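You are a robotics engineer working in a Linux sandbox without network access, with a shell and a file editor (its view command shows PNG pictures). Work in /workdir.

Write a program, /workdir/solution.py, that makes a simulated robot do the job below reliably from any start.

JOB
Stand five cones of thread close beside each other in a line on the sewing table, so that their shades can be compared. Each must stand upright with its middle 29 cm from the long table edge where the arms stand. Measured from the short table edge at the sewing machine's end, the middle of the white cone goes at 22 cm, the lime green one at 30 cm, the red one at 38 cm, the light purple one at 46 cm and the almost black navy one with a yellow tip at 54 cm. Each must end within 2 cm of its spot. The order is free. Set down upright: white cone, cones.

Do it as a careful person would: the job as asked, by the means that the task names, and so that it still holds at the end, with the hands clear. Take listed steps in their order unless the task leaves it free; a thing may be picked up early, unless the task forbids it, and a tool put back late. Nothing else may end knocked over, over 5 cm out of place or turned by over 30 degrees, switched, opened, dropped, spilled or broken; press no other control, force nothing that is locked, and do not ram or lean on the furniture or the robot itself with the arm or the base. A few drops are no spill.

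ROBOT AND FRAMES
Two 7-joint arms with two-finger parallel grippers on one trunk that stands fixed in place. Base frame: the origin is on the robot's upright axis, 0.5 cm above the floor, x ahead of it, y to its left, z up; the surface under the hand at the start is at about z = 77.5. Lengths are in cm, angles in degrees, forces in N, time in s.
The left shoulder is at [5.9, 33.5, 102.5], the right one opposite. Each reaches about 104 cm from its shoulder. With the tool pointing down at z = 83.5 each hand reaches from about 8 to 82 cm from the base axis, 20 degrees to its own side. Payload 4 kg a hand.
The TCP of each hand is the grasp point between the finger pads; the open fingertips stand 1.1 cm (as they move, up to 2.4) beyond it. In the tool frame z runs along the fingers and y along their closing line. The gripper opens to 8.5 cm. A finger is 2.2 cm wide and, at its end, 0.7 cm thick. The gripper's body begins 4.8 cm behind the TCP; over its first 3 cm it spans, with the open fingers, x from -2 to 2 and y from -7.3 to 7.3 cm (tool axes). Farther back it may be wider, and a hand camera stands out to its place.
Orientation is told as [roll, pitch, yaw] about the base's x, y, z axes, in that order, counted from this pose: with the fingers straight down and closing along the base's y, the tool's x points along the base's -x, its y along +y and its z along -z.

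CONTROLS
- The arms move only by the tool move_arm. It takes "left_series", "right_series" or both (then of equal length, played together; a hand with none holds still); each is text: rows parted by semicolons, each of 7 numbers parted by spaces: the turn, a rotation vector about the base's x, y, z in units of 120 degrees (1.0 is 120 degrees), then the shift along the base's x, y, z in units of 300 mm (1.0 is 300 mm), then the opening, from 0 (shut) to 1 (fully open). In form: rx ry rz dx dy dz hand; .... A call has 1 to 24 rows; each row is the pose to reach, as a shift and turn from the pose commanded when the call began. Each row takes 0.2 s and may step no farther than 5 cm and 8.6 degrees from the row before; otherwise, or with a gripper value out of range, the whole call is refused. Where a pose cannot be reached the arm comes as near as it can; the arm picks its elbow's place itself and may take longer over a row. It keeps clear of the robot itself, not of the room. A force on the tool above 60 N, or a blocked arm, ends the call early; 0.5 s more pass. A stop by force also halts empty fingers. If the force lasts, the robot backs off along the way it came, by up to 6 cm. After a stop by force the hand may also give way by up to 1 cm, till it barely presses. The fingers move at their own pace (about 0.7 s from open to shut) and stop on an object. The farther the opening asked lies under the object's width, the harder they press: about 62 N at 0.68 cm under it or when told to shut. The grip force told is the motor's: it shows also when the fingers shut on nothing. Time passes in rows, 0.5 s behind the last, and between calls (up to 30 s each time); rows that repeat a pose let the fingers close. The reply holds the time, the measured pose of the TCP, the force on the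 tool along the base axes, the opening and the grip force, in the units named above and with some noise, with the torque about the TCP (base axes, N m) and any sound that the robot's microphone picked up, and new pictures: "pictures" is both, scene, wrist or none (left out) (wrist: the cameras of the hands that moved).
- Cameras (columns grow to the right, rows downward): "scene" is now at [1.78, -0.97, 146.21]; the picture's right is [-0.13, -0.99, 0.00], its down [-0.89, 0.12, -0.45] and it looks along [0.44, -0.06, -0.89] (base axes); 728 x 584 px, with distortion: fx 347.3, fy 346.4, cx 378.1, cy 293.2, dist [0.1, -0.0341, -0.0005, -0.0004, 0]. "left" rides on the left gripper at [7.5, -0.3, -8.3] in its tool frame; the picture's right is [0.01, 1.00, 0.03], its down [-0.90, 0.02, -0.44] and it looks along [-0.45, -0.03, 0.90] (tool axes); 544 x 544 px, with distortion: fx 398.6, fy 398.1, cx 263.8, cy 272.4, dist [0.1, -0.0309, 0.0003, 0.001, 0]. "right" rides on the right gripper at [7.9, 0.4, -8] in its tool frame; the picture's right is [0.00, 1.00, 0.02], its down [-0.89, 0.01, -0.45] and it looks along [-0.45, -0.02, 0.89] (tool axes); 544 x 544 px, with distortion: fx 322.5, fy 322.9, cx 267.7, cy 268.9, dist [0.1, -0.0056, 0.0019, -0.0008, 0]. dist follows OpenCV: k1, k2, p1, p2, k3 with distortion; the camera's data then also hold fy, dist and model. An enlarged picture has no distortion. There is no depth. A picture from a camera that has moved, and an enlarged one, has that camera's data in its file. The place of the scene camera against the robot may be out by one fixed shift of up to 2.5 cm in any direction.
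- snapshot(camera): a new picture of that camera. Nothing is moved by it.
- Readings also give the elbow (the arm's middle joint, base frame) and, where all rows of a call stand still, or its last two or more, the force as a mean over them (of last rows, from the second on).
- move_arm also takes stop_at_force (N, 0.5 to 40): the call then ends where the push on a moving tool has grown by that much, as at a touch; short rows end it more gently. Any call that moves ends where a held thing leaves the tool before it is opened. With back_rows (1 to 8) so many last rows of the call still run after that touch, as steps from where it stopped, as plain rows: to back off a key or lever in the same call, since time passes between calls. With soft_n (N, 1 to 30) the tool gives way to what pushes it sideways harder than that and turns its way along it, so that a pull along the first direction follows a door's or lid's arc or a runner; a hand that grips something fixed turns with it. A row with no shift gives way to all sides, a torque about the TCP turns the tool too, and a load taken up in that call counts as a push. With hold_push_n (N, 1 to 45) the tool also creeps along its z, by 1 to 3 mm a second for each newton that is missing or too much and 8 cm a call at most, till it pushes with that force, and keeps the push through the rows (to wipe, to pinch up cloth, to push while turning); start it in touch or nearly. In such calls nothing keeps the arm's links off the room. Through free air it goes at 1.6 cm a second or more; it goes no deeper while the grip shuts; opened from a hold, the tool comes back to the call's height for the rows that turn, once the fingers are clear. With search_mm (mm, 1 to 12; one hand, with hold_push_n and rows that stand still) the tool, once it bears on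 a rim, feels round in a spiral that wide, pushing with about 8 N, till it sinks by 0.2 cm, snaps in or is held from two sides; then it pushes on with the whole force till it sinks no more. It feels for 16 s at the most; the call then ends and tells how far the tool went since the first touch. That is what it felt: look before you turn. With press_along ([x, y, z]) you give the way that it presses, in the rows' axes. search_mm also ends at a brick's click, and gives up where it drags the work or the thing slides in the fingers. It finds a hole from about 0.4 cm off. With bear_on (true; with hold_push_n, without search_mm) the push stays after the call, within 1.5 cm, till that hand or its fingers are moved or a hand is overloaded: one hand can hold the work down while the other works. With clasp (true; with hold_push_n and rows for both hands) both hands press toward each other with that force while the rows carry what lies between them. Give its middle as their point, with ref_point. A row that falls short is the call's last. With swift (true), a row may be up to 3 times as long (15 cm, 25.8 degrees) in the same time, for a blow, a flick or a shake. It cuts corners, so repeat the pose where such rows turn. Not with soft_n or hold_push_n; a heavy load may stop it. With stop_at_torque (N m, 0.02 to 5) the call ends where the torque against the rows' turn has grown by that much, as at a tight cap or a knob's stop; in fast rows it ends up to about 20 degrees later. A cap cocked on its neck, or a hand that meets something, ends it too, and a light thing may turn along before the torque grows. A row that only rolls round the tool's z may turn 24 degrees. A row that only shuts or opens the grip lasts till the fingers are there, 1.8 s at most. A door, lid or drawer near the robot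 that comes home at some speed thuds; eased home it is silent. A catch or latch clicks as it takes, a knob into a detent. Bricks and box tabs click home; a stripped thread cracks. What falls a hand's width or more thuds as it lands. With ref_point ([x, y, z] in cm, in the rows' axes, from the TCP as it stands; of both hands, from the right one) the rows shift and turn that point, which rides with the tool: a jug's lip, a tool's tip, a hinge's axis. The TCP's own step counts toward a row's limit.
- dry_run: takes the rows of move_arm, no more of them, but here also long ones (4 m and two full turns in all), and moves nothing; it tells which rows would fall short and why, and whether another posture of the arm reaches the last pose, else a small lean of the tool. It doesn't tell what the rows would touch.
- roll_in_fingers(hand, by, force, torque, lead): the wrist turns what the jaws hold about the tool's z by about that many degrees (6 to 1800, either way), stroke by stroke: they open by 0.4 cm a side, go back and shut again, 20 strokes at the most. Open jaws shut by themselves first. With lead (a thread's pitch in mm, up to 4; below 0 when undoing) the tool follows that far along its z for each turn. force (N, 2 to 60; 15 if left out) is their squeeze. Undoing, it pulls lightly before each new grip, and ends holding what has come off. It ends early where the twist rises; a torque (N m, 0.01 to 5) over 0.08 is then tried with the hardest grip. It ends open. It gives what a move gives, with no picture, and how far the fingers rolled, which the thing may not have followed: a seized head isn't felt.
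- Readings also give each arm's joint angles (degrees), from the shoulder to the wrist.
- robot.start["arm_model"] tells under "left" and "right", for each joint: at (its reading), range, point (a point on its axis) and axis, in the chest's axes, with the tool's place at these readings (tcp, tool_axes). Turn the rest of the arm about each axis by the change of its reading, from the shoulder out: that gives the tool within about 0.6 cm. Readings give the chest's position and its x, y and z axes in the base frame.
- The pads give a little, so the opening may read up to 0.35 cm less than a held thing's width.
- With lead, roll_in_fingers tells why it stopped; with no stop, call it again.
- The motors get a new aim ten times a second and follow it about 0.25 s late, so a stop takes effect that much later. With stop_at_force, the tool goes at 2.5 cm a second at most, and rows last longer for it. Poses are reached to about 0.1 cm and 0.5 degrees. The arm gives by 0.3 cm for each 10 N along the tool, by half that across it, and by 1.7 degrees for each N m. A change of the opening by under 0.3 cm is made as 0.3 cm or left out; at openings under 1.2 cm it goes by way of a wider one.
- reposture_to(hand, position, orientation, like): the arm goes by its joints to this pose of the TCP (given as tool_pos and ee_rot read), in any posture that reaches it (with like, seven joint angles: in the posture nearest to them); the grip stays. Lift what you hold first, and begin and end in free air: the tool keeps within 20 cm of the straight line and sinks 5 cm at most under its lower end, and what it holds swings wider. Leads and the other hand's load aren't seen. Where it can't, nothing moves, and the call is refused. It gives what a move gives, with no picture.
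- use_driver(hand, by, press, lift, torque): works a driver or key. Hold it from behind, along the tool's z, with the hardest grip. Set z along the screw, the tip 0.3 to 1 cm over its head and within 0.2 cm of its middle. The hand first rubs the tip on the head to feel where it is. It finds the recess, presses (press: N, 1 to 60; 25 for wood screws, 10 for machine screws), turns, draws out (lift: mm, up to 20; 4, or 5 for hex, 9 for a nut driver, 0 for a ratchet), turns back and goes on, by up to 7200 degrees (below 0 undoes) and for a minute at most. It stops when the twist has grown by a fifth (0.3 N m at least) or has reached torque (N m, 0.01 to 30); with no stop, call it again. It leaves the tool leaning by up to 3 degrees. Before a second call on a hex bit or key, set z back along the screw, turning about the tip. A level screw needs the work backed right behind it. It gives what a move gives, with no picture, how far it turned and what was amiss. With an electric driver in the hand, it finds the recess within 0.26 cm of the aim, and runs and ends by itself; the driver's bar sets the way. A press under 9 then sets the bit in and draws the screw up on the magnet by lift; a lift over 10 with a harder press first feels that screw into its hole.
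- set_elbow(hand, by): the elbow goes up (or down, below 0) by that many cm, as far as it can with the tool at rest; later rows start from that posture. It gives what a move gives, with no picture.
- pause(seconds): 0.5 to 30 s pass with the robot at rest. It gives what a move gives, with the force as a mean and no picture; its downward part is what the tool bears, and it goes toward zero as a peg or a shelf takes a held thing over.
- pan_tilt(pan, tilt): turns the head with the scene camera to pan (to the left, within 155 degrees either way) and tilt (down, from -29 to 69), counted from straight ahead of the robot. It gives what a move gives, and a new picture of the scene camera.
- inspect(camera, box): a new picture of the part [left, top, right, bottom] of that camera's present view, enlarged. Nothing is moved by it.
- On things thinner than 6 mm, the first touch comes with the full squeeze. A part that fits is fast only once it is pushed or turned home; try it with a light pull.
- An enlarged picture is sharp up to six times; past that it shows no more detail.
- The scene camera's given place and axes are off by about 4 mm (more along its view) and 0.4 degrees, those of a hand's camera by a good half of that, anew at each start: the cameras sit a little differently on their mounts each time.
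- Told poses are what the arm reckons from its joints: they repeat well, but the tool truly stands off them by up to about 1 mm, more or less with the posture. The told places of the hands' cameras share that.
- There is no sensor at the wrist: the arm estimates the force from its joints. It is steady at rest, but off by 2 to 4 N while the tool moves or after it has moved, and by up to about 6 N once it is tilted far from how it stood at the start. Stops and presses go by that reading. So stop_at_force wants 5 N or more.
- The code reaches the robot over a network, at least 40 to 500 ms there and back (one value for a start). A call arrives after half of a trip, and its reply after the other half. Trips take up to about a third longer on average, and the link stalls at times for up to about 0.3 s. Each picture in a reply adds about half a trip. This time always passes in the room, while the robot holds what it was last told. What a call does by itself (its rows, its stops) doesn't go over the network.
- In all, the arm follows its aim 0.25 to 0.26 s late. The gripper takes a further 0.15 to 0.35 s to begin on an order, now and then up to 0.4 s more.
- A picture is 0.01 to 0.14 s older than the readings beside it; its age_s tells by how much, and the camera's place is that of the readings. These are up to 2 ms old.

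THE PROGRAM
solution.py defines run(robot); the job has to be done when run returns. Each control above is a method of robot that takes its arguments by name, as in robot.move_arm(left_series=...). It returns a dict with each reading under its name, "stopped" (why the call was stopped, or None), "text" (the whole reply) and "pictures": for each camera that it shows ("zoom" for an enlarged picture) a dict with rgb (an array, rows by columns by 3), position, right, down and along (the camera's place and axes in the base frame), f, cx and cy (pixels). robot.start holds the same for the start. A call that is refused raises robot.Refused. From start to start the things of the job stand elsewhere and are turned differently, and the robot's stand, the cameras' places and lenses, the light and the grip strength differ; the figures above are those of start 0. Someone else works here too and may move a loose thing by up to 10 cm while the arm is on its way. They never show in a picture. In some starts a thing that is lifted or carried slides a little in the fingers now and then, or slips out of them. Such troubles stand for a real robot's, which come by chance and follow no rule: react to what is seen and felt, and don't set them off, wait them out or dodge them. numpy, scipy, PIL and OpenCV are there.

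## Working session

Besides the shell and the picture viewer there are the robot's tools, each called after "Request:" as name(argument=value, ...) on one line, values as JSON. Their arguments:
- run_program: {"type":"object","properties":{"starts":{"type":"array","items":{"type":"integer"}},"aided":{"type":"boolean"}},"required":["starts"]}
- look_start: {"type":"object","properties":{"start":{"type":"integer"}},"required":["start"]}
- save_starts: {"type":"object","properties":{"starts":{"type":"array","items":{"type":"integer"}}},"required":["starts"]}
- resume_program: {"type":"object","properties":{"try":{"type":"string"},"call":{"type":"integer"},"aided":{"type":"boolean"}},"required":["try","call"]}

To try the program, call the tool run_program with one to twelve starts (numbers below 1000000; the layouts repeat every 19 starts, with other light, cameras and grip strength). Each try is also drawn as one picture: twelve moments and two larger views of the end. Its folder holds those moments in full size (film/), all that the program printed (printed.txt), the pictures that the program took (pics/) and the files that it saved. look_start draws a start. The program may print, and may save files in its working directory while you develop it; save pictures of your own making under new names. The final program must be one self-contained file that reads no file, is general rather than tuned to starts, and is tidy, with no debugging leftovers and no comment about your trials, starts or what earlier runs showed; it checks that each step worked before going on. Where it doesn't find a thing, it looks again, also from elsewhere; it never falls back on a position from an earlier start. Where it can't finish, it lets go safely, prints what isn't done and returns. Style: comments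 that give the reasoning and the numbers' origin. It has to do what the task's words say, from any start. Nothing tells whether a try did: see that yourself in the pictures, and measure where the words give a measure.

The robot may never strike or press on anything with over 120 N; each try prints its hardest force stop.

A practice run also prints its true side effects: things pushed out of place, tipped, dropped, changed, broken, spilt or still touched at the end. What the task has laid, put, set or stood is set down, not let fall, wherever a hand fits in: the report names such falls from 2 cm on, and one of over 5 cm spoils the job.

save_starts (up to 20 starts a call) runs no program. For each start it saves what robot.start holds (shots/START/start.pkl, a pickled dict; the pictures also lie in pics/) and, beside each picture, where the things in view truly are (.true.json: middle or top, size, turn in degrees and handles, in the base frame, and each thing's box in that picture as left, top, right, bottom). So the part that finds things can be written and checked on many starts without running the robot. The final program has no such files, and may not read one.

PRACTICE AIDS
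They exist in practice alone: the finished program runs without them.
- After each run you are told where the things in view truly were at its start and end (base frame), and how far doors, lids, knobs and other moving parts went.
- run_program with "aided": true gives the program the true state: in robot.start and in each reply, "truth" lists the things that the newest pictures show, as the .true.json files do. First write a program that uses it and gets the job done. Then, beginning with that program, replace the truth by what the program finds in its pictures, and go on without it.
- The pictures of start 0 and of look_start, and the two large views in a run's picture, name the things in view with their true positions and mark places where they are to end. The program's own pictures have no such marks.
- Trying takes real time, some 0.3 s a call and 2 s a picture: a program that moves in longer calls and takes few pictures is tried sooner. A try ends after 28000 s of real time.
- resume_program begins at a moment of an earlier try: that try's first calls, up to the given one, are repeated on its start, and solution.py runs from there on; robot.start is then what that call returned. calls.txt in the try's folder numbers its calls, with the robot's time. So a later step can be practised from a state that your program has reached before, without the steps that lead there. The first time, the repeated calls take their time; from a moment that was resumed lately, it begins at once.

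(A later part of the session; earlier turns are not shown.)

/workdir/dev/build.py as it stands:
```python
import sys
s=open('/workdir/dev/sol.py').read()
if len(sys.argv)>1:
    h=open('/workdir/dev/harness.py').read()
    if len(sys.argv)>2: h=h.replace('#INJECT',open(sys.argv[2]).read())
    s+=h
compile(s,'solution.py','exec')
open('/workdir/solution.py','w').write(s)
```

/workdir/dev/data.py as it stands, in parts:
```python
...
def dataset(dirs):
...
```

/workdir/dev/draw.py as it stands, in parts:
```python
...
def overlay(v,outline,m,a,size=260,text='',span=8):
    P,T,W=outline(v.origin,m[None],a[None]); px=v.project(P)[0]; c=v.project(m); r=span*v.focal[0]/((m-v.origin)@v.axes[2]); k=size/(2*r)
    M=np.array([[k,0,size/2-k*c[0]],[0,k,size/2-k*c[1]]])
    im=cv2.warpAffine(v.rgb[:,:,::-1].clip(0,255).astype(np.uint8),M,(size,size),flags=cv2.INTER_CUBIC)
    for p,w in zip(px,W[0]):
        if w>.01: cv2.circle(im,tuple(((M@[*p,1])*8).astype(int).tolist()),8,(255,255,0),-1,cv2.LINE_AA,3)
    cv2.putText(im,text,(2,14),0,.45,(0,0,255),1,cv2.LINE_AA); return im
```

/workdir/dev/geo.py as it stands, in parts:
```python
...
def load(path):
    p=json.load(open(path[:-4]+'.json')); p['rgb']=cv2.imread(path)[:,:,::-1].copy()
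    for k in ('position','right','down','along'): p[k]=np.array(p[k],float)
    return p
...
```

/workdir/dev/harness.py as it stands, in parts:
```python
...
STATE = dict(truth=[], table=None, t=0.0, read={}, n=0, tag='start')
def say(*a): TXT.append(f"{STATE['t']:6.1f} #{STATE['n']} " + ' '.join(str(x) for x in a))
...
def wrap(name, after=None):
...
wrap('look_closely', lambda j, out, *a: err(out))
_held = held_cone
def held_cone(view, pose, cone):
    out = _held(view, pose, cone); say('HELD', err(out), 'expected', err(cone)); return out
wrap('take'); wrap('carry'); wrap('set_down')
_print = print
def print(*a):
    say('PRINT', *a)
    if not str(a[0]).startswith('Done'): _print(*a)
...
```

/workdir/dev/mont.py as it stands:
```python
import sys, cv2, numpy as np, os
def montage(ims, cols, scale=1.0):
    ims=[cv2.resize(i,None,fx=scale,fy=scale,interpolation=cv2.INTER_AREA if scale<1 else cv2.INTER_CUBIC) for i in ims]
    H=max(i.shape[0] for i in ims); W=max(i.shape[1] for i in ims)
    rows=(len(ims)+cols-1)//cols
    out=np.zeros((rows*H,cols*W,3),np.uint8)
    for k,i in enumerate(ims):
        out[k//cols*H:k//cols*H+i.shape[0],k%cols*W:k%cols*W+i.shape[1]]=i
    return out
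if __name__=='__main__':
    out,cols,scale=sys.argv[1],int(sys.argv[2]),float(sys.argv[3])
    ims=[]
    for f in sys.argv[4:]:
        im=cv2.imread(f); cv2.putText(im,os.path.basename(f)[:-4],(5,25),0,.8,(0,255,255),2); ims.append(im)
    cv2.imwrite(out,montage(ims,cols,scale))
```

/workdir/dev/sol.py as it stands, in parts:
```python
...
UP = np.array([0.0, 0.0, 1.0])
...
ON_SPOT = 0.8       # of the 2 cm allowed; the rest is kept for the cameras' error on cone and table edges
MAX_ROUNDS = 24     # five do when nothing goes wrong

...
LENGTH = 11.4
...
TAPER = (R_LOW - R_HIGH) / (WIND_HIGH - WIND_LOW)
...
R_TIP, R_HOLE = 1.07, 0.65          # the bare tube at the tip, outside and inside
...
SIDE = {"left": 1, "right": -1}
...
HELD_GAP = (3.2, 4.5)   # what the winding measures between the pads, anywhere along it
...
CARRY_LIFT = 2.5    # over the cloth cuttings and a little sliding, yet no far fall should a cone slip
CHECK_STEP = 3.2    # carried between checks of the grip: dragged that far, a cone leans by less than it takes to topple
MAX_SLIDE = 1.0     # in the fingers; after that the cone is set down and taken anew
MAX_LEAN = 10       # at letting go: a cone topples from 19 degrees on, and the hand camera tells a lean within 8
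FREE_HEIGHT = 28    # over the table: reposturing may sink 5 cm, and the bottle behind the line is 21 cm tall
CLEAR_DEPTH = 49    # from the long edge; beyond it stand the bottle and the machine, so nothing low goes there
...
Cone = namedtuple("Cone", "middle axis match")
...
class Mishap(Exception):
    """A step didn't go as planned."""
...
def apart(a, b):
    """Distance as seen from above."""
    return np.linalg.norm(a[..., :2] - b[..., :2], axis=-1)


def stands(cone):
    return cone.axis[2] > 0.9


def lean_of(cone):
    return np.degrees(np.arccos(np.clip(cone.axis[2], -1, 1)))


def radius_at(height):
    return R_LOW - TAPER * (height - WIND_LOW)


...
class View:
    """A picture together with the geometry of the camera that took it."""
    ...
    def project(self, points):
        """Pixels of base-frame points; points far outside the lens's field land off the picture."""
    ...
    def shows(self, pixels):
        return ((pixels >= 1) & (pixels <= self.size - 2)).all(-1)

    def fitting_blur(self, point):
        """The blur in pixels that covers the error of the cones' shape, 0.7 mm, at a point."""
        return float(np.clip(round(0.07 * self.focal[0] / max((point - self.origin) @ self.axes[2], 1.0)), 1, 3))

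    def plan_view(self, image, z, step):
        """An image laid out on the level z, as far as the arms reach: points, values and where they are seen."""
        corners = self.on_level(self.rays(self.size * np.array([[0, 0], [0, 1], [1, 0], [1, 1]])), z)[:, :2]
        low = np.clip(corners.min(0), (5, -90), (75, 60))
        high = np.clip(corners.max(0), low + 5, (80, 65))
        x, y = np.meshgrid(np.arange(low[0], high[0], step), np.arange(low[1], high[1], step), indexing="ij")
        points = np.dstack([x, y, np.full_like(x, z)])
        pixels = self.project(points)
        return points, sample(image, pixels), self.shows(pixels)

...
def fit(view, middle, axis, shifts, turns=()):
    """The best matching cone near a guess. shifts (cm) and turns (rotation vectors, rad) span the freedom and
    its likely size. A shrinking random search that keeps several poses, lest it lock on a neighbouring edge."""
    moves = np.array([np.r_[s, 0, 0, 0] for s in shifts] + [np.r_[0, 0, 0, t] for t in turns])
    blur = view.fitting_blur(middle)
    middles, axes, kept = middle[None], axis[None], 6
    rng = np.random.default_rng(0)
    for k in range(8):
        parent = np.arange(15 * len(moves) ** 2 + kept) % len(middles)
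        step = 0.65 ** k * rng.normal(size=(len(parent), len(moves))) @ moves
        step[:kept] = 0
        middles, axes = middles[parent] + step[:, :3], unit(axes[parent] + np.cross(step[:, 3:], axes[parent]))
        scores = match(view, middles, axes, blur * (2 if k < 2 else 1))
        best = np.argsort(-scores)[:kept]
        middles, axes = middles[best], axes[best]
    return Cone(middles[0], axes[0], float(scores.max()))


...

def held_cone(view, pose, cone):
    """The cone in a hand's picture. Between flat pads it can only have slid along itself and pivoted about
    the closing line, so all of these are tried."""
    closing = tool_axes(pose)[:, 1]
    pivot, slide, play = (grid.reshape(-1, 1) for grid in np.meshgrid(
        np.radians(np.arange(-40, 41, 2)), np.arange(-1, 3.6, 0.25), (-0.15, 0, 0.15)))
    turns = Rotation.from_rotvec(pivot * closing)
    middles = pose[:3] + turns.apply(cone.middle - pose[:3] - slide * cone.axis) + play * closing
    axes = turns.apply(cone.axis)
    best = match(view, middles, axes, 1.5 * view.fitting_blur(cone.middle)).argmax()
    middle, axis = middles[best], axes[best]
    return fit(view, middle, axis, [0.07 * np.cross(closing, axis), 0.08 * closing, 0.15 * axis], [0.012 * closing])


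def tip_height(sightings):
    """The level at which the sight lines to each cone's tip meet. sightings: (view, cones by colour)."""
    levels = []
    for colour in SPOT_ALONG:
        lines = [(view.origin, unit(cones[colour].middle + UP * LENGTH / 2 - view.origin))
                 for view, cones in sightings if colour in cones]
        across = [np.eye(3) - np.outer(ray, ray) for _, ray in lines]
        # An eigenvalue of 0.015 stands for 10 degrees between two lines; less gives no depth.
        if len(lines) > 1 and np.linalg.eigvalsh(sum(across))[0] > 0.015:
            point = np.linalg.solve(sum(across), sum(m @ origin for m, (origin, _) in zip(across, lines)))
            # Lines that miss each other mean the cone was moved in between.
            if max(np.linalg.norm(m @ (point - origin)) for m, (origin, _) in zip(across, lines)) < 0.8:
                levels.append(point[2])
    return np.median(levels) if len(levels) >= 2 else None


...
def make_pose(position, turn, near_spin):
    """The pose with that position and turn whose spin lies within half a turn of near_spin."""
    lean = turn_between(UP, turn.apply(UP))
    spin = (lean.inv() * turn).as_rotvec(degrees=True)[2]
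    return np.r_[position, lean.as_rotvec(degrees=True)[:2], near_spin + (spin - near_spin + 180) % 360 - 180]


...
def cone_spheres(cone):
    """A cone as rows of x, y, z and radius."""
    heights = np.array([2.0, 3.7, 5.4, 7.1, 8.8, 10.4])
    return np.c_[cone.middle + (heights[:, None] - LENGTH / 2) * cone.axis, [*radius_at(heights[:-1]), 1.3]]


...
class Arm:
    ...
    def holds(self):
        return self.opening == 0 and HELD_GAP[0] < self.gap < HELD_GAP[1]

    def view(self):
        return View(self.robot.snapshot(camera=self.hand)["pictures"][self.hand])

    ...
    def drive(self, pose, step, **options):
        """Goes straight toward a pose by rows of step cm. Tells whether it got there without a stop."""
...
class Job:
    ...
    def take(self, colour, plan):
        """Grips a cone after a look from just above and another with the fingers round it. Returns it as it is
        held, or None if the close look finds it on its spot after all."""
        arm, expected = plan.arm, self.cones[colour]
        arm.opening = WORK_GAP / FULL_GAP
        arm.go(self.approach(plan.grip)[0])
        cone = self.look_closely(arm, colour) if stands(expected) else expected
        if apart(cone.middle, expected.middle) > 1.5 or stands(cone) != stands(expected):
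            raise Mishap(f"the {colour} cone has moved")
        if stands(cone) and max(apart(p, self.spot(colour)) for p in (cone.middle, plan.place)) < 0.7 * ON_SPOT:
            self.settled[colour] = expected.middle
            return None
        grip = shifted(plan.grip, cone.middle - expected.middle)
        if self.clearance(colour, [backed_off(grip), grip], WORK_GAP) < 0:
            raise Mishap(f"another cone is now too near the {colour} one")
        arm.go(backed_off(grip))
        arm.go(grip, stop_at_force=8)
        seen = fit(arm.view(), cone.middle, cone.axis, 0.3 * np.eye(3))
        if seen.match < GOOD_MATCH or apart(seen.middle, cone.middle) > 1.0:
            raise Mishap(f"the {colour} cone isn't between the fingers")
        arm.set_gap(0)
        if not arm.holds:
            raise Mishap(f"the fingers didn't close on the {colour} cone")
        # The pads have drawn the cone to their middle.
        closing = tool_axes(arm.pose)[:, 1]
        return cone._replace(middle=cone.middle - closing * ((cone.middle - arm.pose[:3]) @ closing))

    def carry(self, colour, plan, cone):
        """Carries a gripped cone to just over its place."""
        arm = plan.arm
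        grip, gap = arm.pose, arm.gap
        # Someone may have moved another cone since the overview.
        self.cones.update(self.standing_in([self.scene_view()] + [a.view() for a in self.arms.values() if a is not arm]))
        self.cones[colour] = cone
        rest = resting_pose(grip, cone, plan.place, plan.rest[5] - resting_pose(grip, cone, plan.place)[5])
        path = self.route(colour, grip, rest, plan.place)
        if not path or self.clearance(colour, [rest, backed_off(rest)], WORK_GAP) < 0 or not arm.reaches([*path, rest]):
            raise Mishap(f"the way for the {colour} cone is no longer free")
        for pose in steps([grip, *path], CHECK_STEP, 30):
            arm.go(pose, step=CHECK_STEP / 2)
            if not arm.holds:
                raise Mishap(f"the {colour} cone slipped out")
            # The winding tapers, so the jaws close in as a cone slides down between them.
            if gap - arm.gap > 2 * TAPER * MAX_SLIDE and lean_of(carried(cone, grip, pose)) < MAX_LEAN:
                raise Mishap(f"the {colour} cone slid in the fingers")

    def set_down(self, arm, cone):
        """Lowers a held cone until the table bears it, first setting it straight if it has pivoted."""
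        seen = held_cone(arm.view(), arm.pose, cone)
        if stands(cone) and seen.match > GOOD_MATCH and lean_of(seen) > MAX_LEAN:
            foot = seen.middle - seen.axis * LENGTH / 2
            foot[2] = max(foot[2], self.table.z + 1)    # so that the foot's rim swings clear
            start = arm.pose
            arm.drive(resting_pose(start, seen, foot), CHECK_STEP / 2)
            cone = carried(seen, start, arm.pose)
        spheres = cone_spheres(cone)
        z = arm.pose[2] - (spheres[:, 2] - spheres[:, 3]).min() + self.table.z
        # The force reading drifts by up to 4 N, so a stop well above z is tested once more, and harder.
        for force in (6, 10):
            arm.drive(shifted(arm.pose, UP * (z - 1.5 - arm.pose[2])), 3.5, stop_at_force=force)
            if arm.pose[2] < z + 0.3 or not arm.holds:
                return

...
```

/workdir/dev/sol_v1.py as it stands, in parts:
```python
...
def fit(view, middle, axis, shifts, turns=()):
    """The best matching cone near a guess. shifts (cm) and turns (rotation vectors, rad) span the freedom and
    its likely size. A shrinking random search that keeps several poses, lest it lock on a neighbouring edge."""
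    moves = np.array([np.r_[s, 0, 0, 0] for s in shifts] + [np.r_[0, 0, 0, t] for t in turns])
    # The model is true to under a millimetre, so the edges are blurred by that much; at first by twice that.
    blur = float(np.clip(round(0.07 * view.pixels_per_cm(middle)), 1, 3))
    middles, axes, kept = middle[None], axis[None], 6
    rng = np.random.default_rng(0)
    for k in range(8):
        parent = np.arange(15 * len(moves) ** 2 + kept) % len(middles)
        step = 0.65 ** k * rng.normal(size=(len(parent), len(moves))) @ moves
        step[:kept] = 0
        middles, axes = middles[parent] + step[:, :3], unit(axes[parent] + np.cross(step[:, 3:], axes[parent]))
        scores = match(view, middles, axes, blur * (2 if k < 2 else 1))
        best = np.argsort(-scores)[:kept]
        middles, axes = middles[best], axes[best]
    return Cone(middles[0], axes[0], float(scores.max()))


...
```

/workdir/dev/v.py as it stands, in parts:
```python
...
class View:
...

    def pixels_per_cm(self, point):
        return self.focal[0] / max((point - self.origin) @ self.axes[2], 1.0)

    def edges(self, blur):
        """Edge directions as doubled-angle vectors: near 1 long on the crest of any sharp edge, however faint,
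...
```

```bash
cd /workdir; for s in 6 1003; do echo "== $s"; awk '/NEXT_MOVE.*, .navy., \(/{f++} f==1{print}' runs/009_start$s/steps.txt | grep -v -e snapshot -e inspect -e dry | sed 's/ J \[[^]]*\]//' | grep -A16 TAKE | cut -c1-190; done
```

```text
== 6
  78.9 #76 TAKE cpu 0.2 
  80.6 #80     move right [41.15, -23.82, 87.93] [0.1, 0.1, -96.5] gap 3.72 20.5 F [0.7, 1.1, -0.7] 
  81.5 #81     move right [44.25, -22.74, 87.89] [0.1, 0.0, -96.5] gap 3.65 19.3 F [0.6, 0.2, 2.4] 
  82.7 #82     move right [47.1, -21.62, 87.92] [0.0, 0.0, -96.5] gap 3.65 19.3 F [-0.5, 0.4, 1.9] 
  83.6 #83     move right [49.89, -20.67, 87.89] [0.0, 0.0, -96.5] gap 3.65 18.7 F [-0.2, 0.8, -0.1] 
  84.8 #84     move right [53.12, -19.47, 87.9] [-0.2, -0.2, -96.5] gap 3.65 18.9 F [-1.0, 0.6, 1.0] 
  85.8 #85     move right [56.07, -18.41, 87.89] [0.0, 0.0, -96.5] gap 3.65 19.1 F [-2.5, 0.5, 0.9] 
  85.8 #85 CARRY cpu 0.4 
  85.8 #86 HELD ('at', [55.91, -20.72], 'err', [0.21, -1.82, 0.11], 'tilt', 24.1, 6, 'm', 0.27) expected ('at', [56.06, -18.45], 'err', [0.36, 0.45, 2.39], 'tilt', 0.0, 6, 'm', 0.64)
  87.1 #87     move right [56.06, -18.41, 87.88] [0.1, 0.0, -96.5] gap 3.65 18.9 F [-1.3, -0.2, -0.6] ["stopped in row 1 (right hand): the force on the tool changed by as much as was asked; 
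  88.3 #88     move right [56.05, -18.4, 87.89] [0.0, 0.0, -96.5] gap 3.65 18.9 F [-1.0, 0.6, -0.7] ["stopped in row 1 (right hand): the force on the tool changed by as much as was asked; th
  88.3 #88 SET_DOWN cpu 0.2 
  89.4 #89     move right [56.04, -18.39, 87.88] [0.0, 0.0, -96.5] gap 6.65 0.1 F [-0.3, 1.1, -1.2] 
  90.8 #90     move right [56.05, -18.36, 97.36] [0.0, 0.0, -96.5] gap 6.65 0.0 F [-0.1, 1.8, -0.5] 
  92.1 #91     move right [52.12, -22.22, 105.33] [0.1, 0.0, -96.5] gap 6.65 0.0 F [1.0, 1.7, 0.7] 
  93.3 #92     move right [52.12, -22.22, 105.31] [0.1, 0.0, -96.0] gap 8.52 0.0 F [0.6, 1.1, 0.7] 
  95.7 #93     repo right [42.97, -31.03, 118.02] [0.0, 18.7, -89.9] gap 8.52 0.0 F [2.3, 1.4, 0.8] 
== 1003
 124.8 #109 TAKE cpu 0.2 
 126.8 #113     move right [38.22, -23.34, 88.31] [-0.1, 0.1, -87.1] gap 3.72 51.7 F [-0.7, -1.6, -3.8] 
 127.9 #114     move right [40.7, -21.61, 88.34] [0.1, 0.0, -87.1] gap 3.72 51.8 F [-0.8, 0.1, -1.2] 
 128.9 #115     move right [43.08, -19.95, 88.34] [0.1, 0.0, -87.1] gap 3.72 52.2 F [-1.0, 1.2, -0.8] 
 130.0 #116     move right [45.52, -18.25, 88.35] [-0.4, 0.0, -87.1] gap 3.72 51.9 F [-1.8, 0.9, -2.2] 
 131.0 #117     move right [48.01, -16.54, 88.35] [-0.4, 0.0, -86.6] gap 3.72 52.0 F [-1.6, -0.4, -1.0] 
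 132.1 #118     move right [50.51, -14.96, 88.47] [0.0, -0.1, -87.1] gap 3.72 41.8 F [-2.1, 0.4, 1.9] 
 133.1 #119     move right [52.68, -13.35, 88.48] [-1.0, -0.4, -87.2] gap 3.72 52.3 F [-6.1, -1.2, 3.9] 
 134.3 #120     move right [55.43, -11.52, 88.48] [-0.3, 0.0, -86.9] gap 3.72 51.9 F [-6.5, -3.5, 7.1] 
 135.3 #121     move right [57.78, -9.85, 88.48] [-0.6, 0.0, -86.7] gap 3.72 51.7 F [-8.6, -5.6, 9.0] 
 135.3 #121 CARRY cpu 0.4 
 135.3 #122 HELD ('at', [57.92, -11.45], 'err', [0.62, -0.45, 2.54], 'tilt', 36.5, 10, 'm', 0.25) expected ('at', [57.76, -9.92], 'err', [0.46, 1.08, 2.43], 'tilt', 0.5, 10, 'm', 0.68)
 136.8 #123     move right [57.82, -9.8, 88.46] [-0.7, 0.1, -86.7] gap 3.72 51.6 F [-1.5, 1.2, -1.5] ["stopped in row 1 (right hand): the force on the tool changed by as much as was asked; t
 138.1 #124     move right [57.8, -9.79, 88.46] [-0.6, 0.0, -86.7] gap 3.72 51.5 F [-0.7, 0.2, -1.5] ["stopped in row 1 (right hand): the force on the tool changed by as much as was asked; t
 138.1 #124 SET_DOWN cpu 0.2 
 139.3 #125     move right [57.8, -9.79, 88.45] [-0.6, 0.0, -86.7] gap 6.59 0.1 F [0.0, 0.7, -1.9] 
 140.8 #126     move right [57.89, -9.8, 97.98] [-0.6, 0.0, -86.7] gap 6.55 0.0 F [-1.9, 0.1, -0.1] 
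```

```bash
cd /workdir; cat > dev/t13.py <<'E'
import sys,glob; sys.path.insert(0,'dev')
from sol import *; import sol; from data import *; from geo import load; from mont import montage; from draw import overlay
ims=[]
for dd,t0 in(('runs/009_start6',85.8),('runs/009_start1003',135.3),('runs/009_start3013',102.3)):
  for d in dataset([dd]):
    if d['tag']=='set_down' and abs(d['read']['time_s']-t0)<.2:
        h=d['cam']; v=View(load(d['file'])); R=d['read']
        pose=make_pose(R[h+'_tool_pos'],Rotation.from_euler('xyz',R[h+'_ee_rot'],degrees=True),150*SIDE[h])
        t=min(d['cones'].values(),key=lambda t:apart(np.array(t['centre']),pose)); print(d['file'],t,pose.round(1))
        c=held_cone(v,pose,Cone(pose[:3]-2.3*UP,UP,0)); print(c)
        ims.append(cv2.imread(d['file'])); ims.append(overlay(v,outline,c.middle,c.axis,544,'',9))
cv2.imwrite('dev/m0.png',montage(ims[::2]+ims[1::2],3,.7))
E
python dev/t13.py
```

```text
runs/009_start6/pics/100_right.png {'name': 'cone of thread', 'centre': [55.7, -18.9, 83.1], 'size': [4.3, 4.3, 11.3], 'yaw': 158.0, 'tilt': 6, 'foot_top_z': [77.2, 89.0]} [ 56.1 -18.4  87.9   0.    0.  -96.5]
Cone(middle=array([ 56.05584387, -20.75610857,  84.91117944]), axis=array([0.06907049, 0.6062239 , 0.79228899]), match=0.27676202170090947)
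runs/009_start1003/pics/143_right.png {'name': 'cone of thread', 'centre': [57.3, -11.0, 83.7], 'size': [4.3, 4.3, 11.3], 'yaw': 167.0, 'tilt': 10, 'foot_top_z': [77.6, 89.8]} [ 57.8  -9.8  88.5  -0.    0.6 -86.7]
Cone(middle=array([ 57.97325058, -11.57324383,  86.26289535]), axis=array([-0.03731832,  0.60940621,  0.79197943]), match=0.2734331643588833)
runs/009_start3013/pics/073_left.png {'name': 'cone of thread', 'centre': [52.6, 27.8, 82.9], 'size': [4.3, 4.3, 11.5], 'yaw': 94.0, 'tilt': 1, 'foot_top_z': [77.1, 88.7]} [52.6 27.8 88.  -0.   0.6 91.3]
Cone(middle=array([52.52266035, 27.823192  , 83.15810652]), axis=array([-2.99201105e-04,  1.31702187e-02,  9.99913223e-01]), match=0.4322538935181088)
```

View /workdir/dev/m0.png

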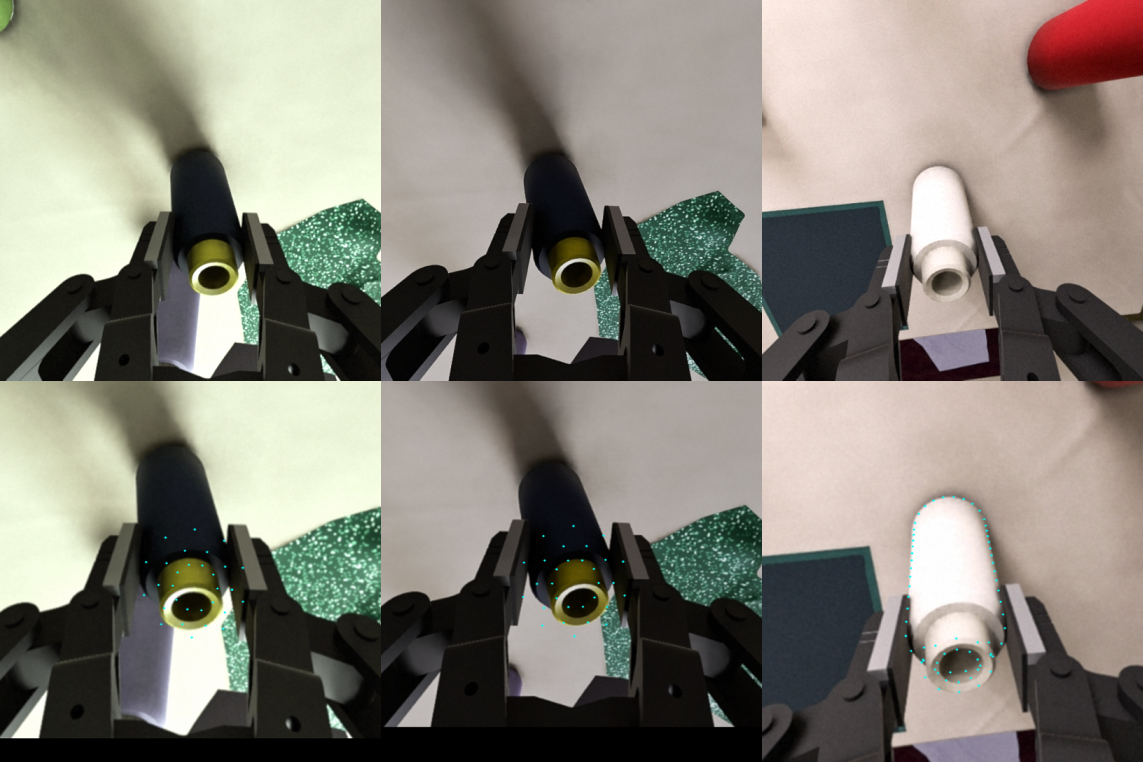

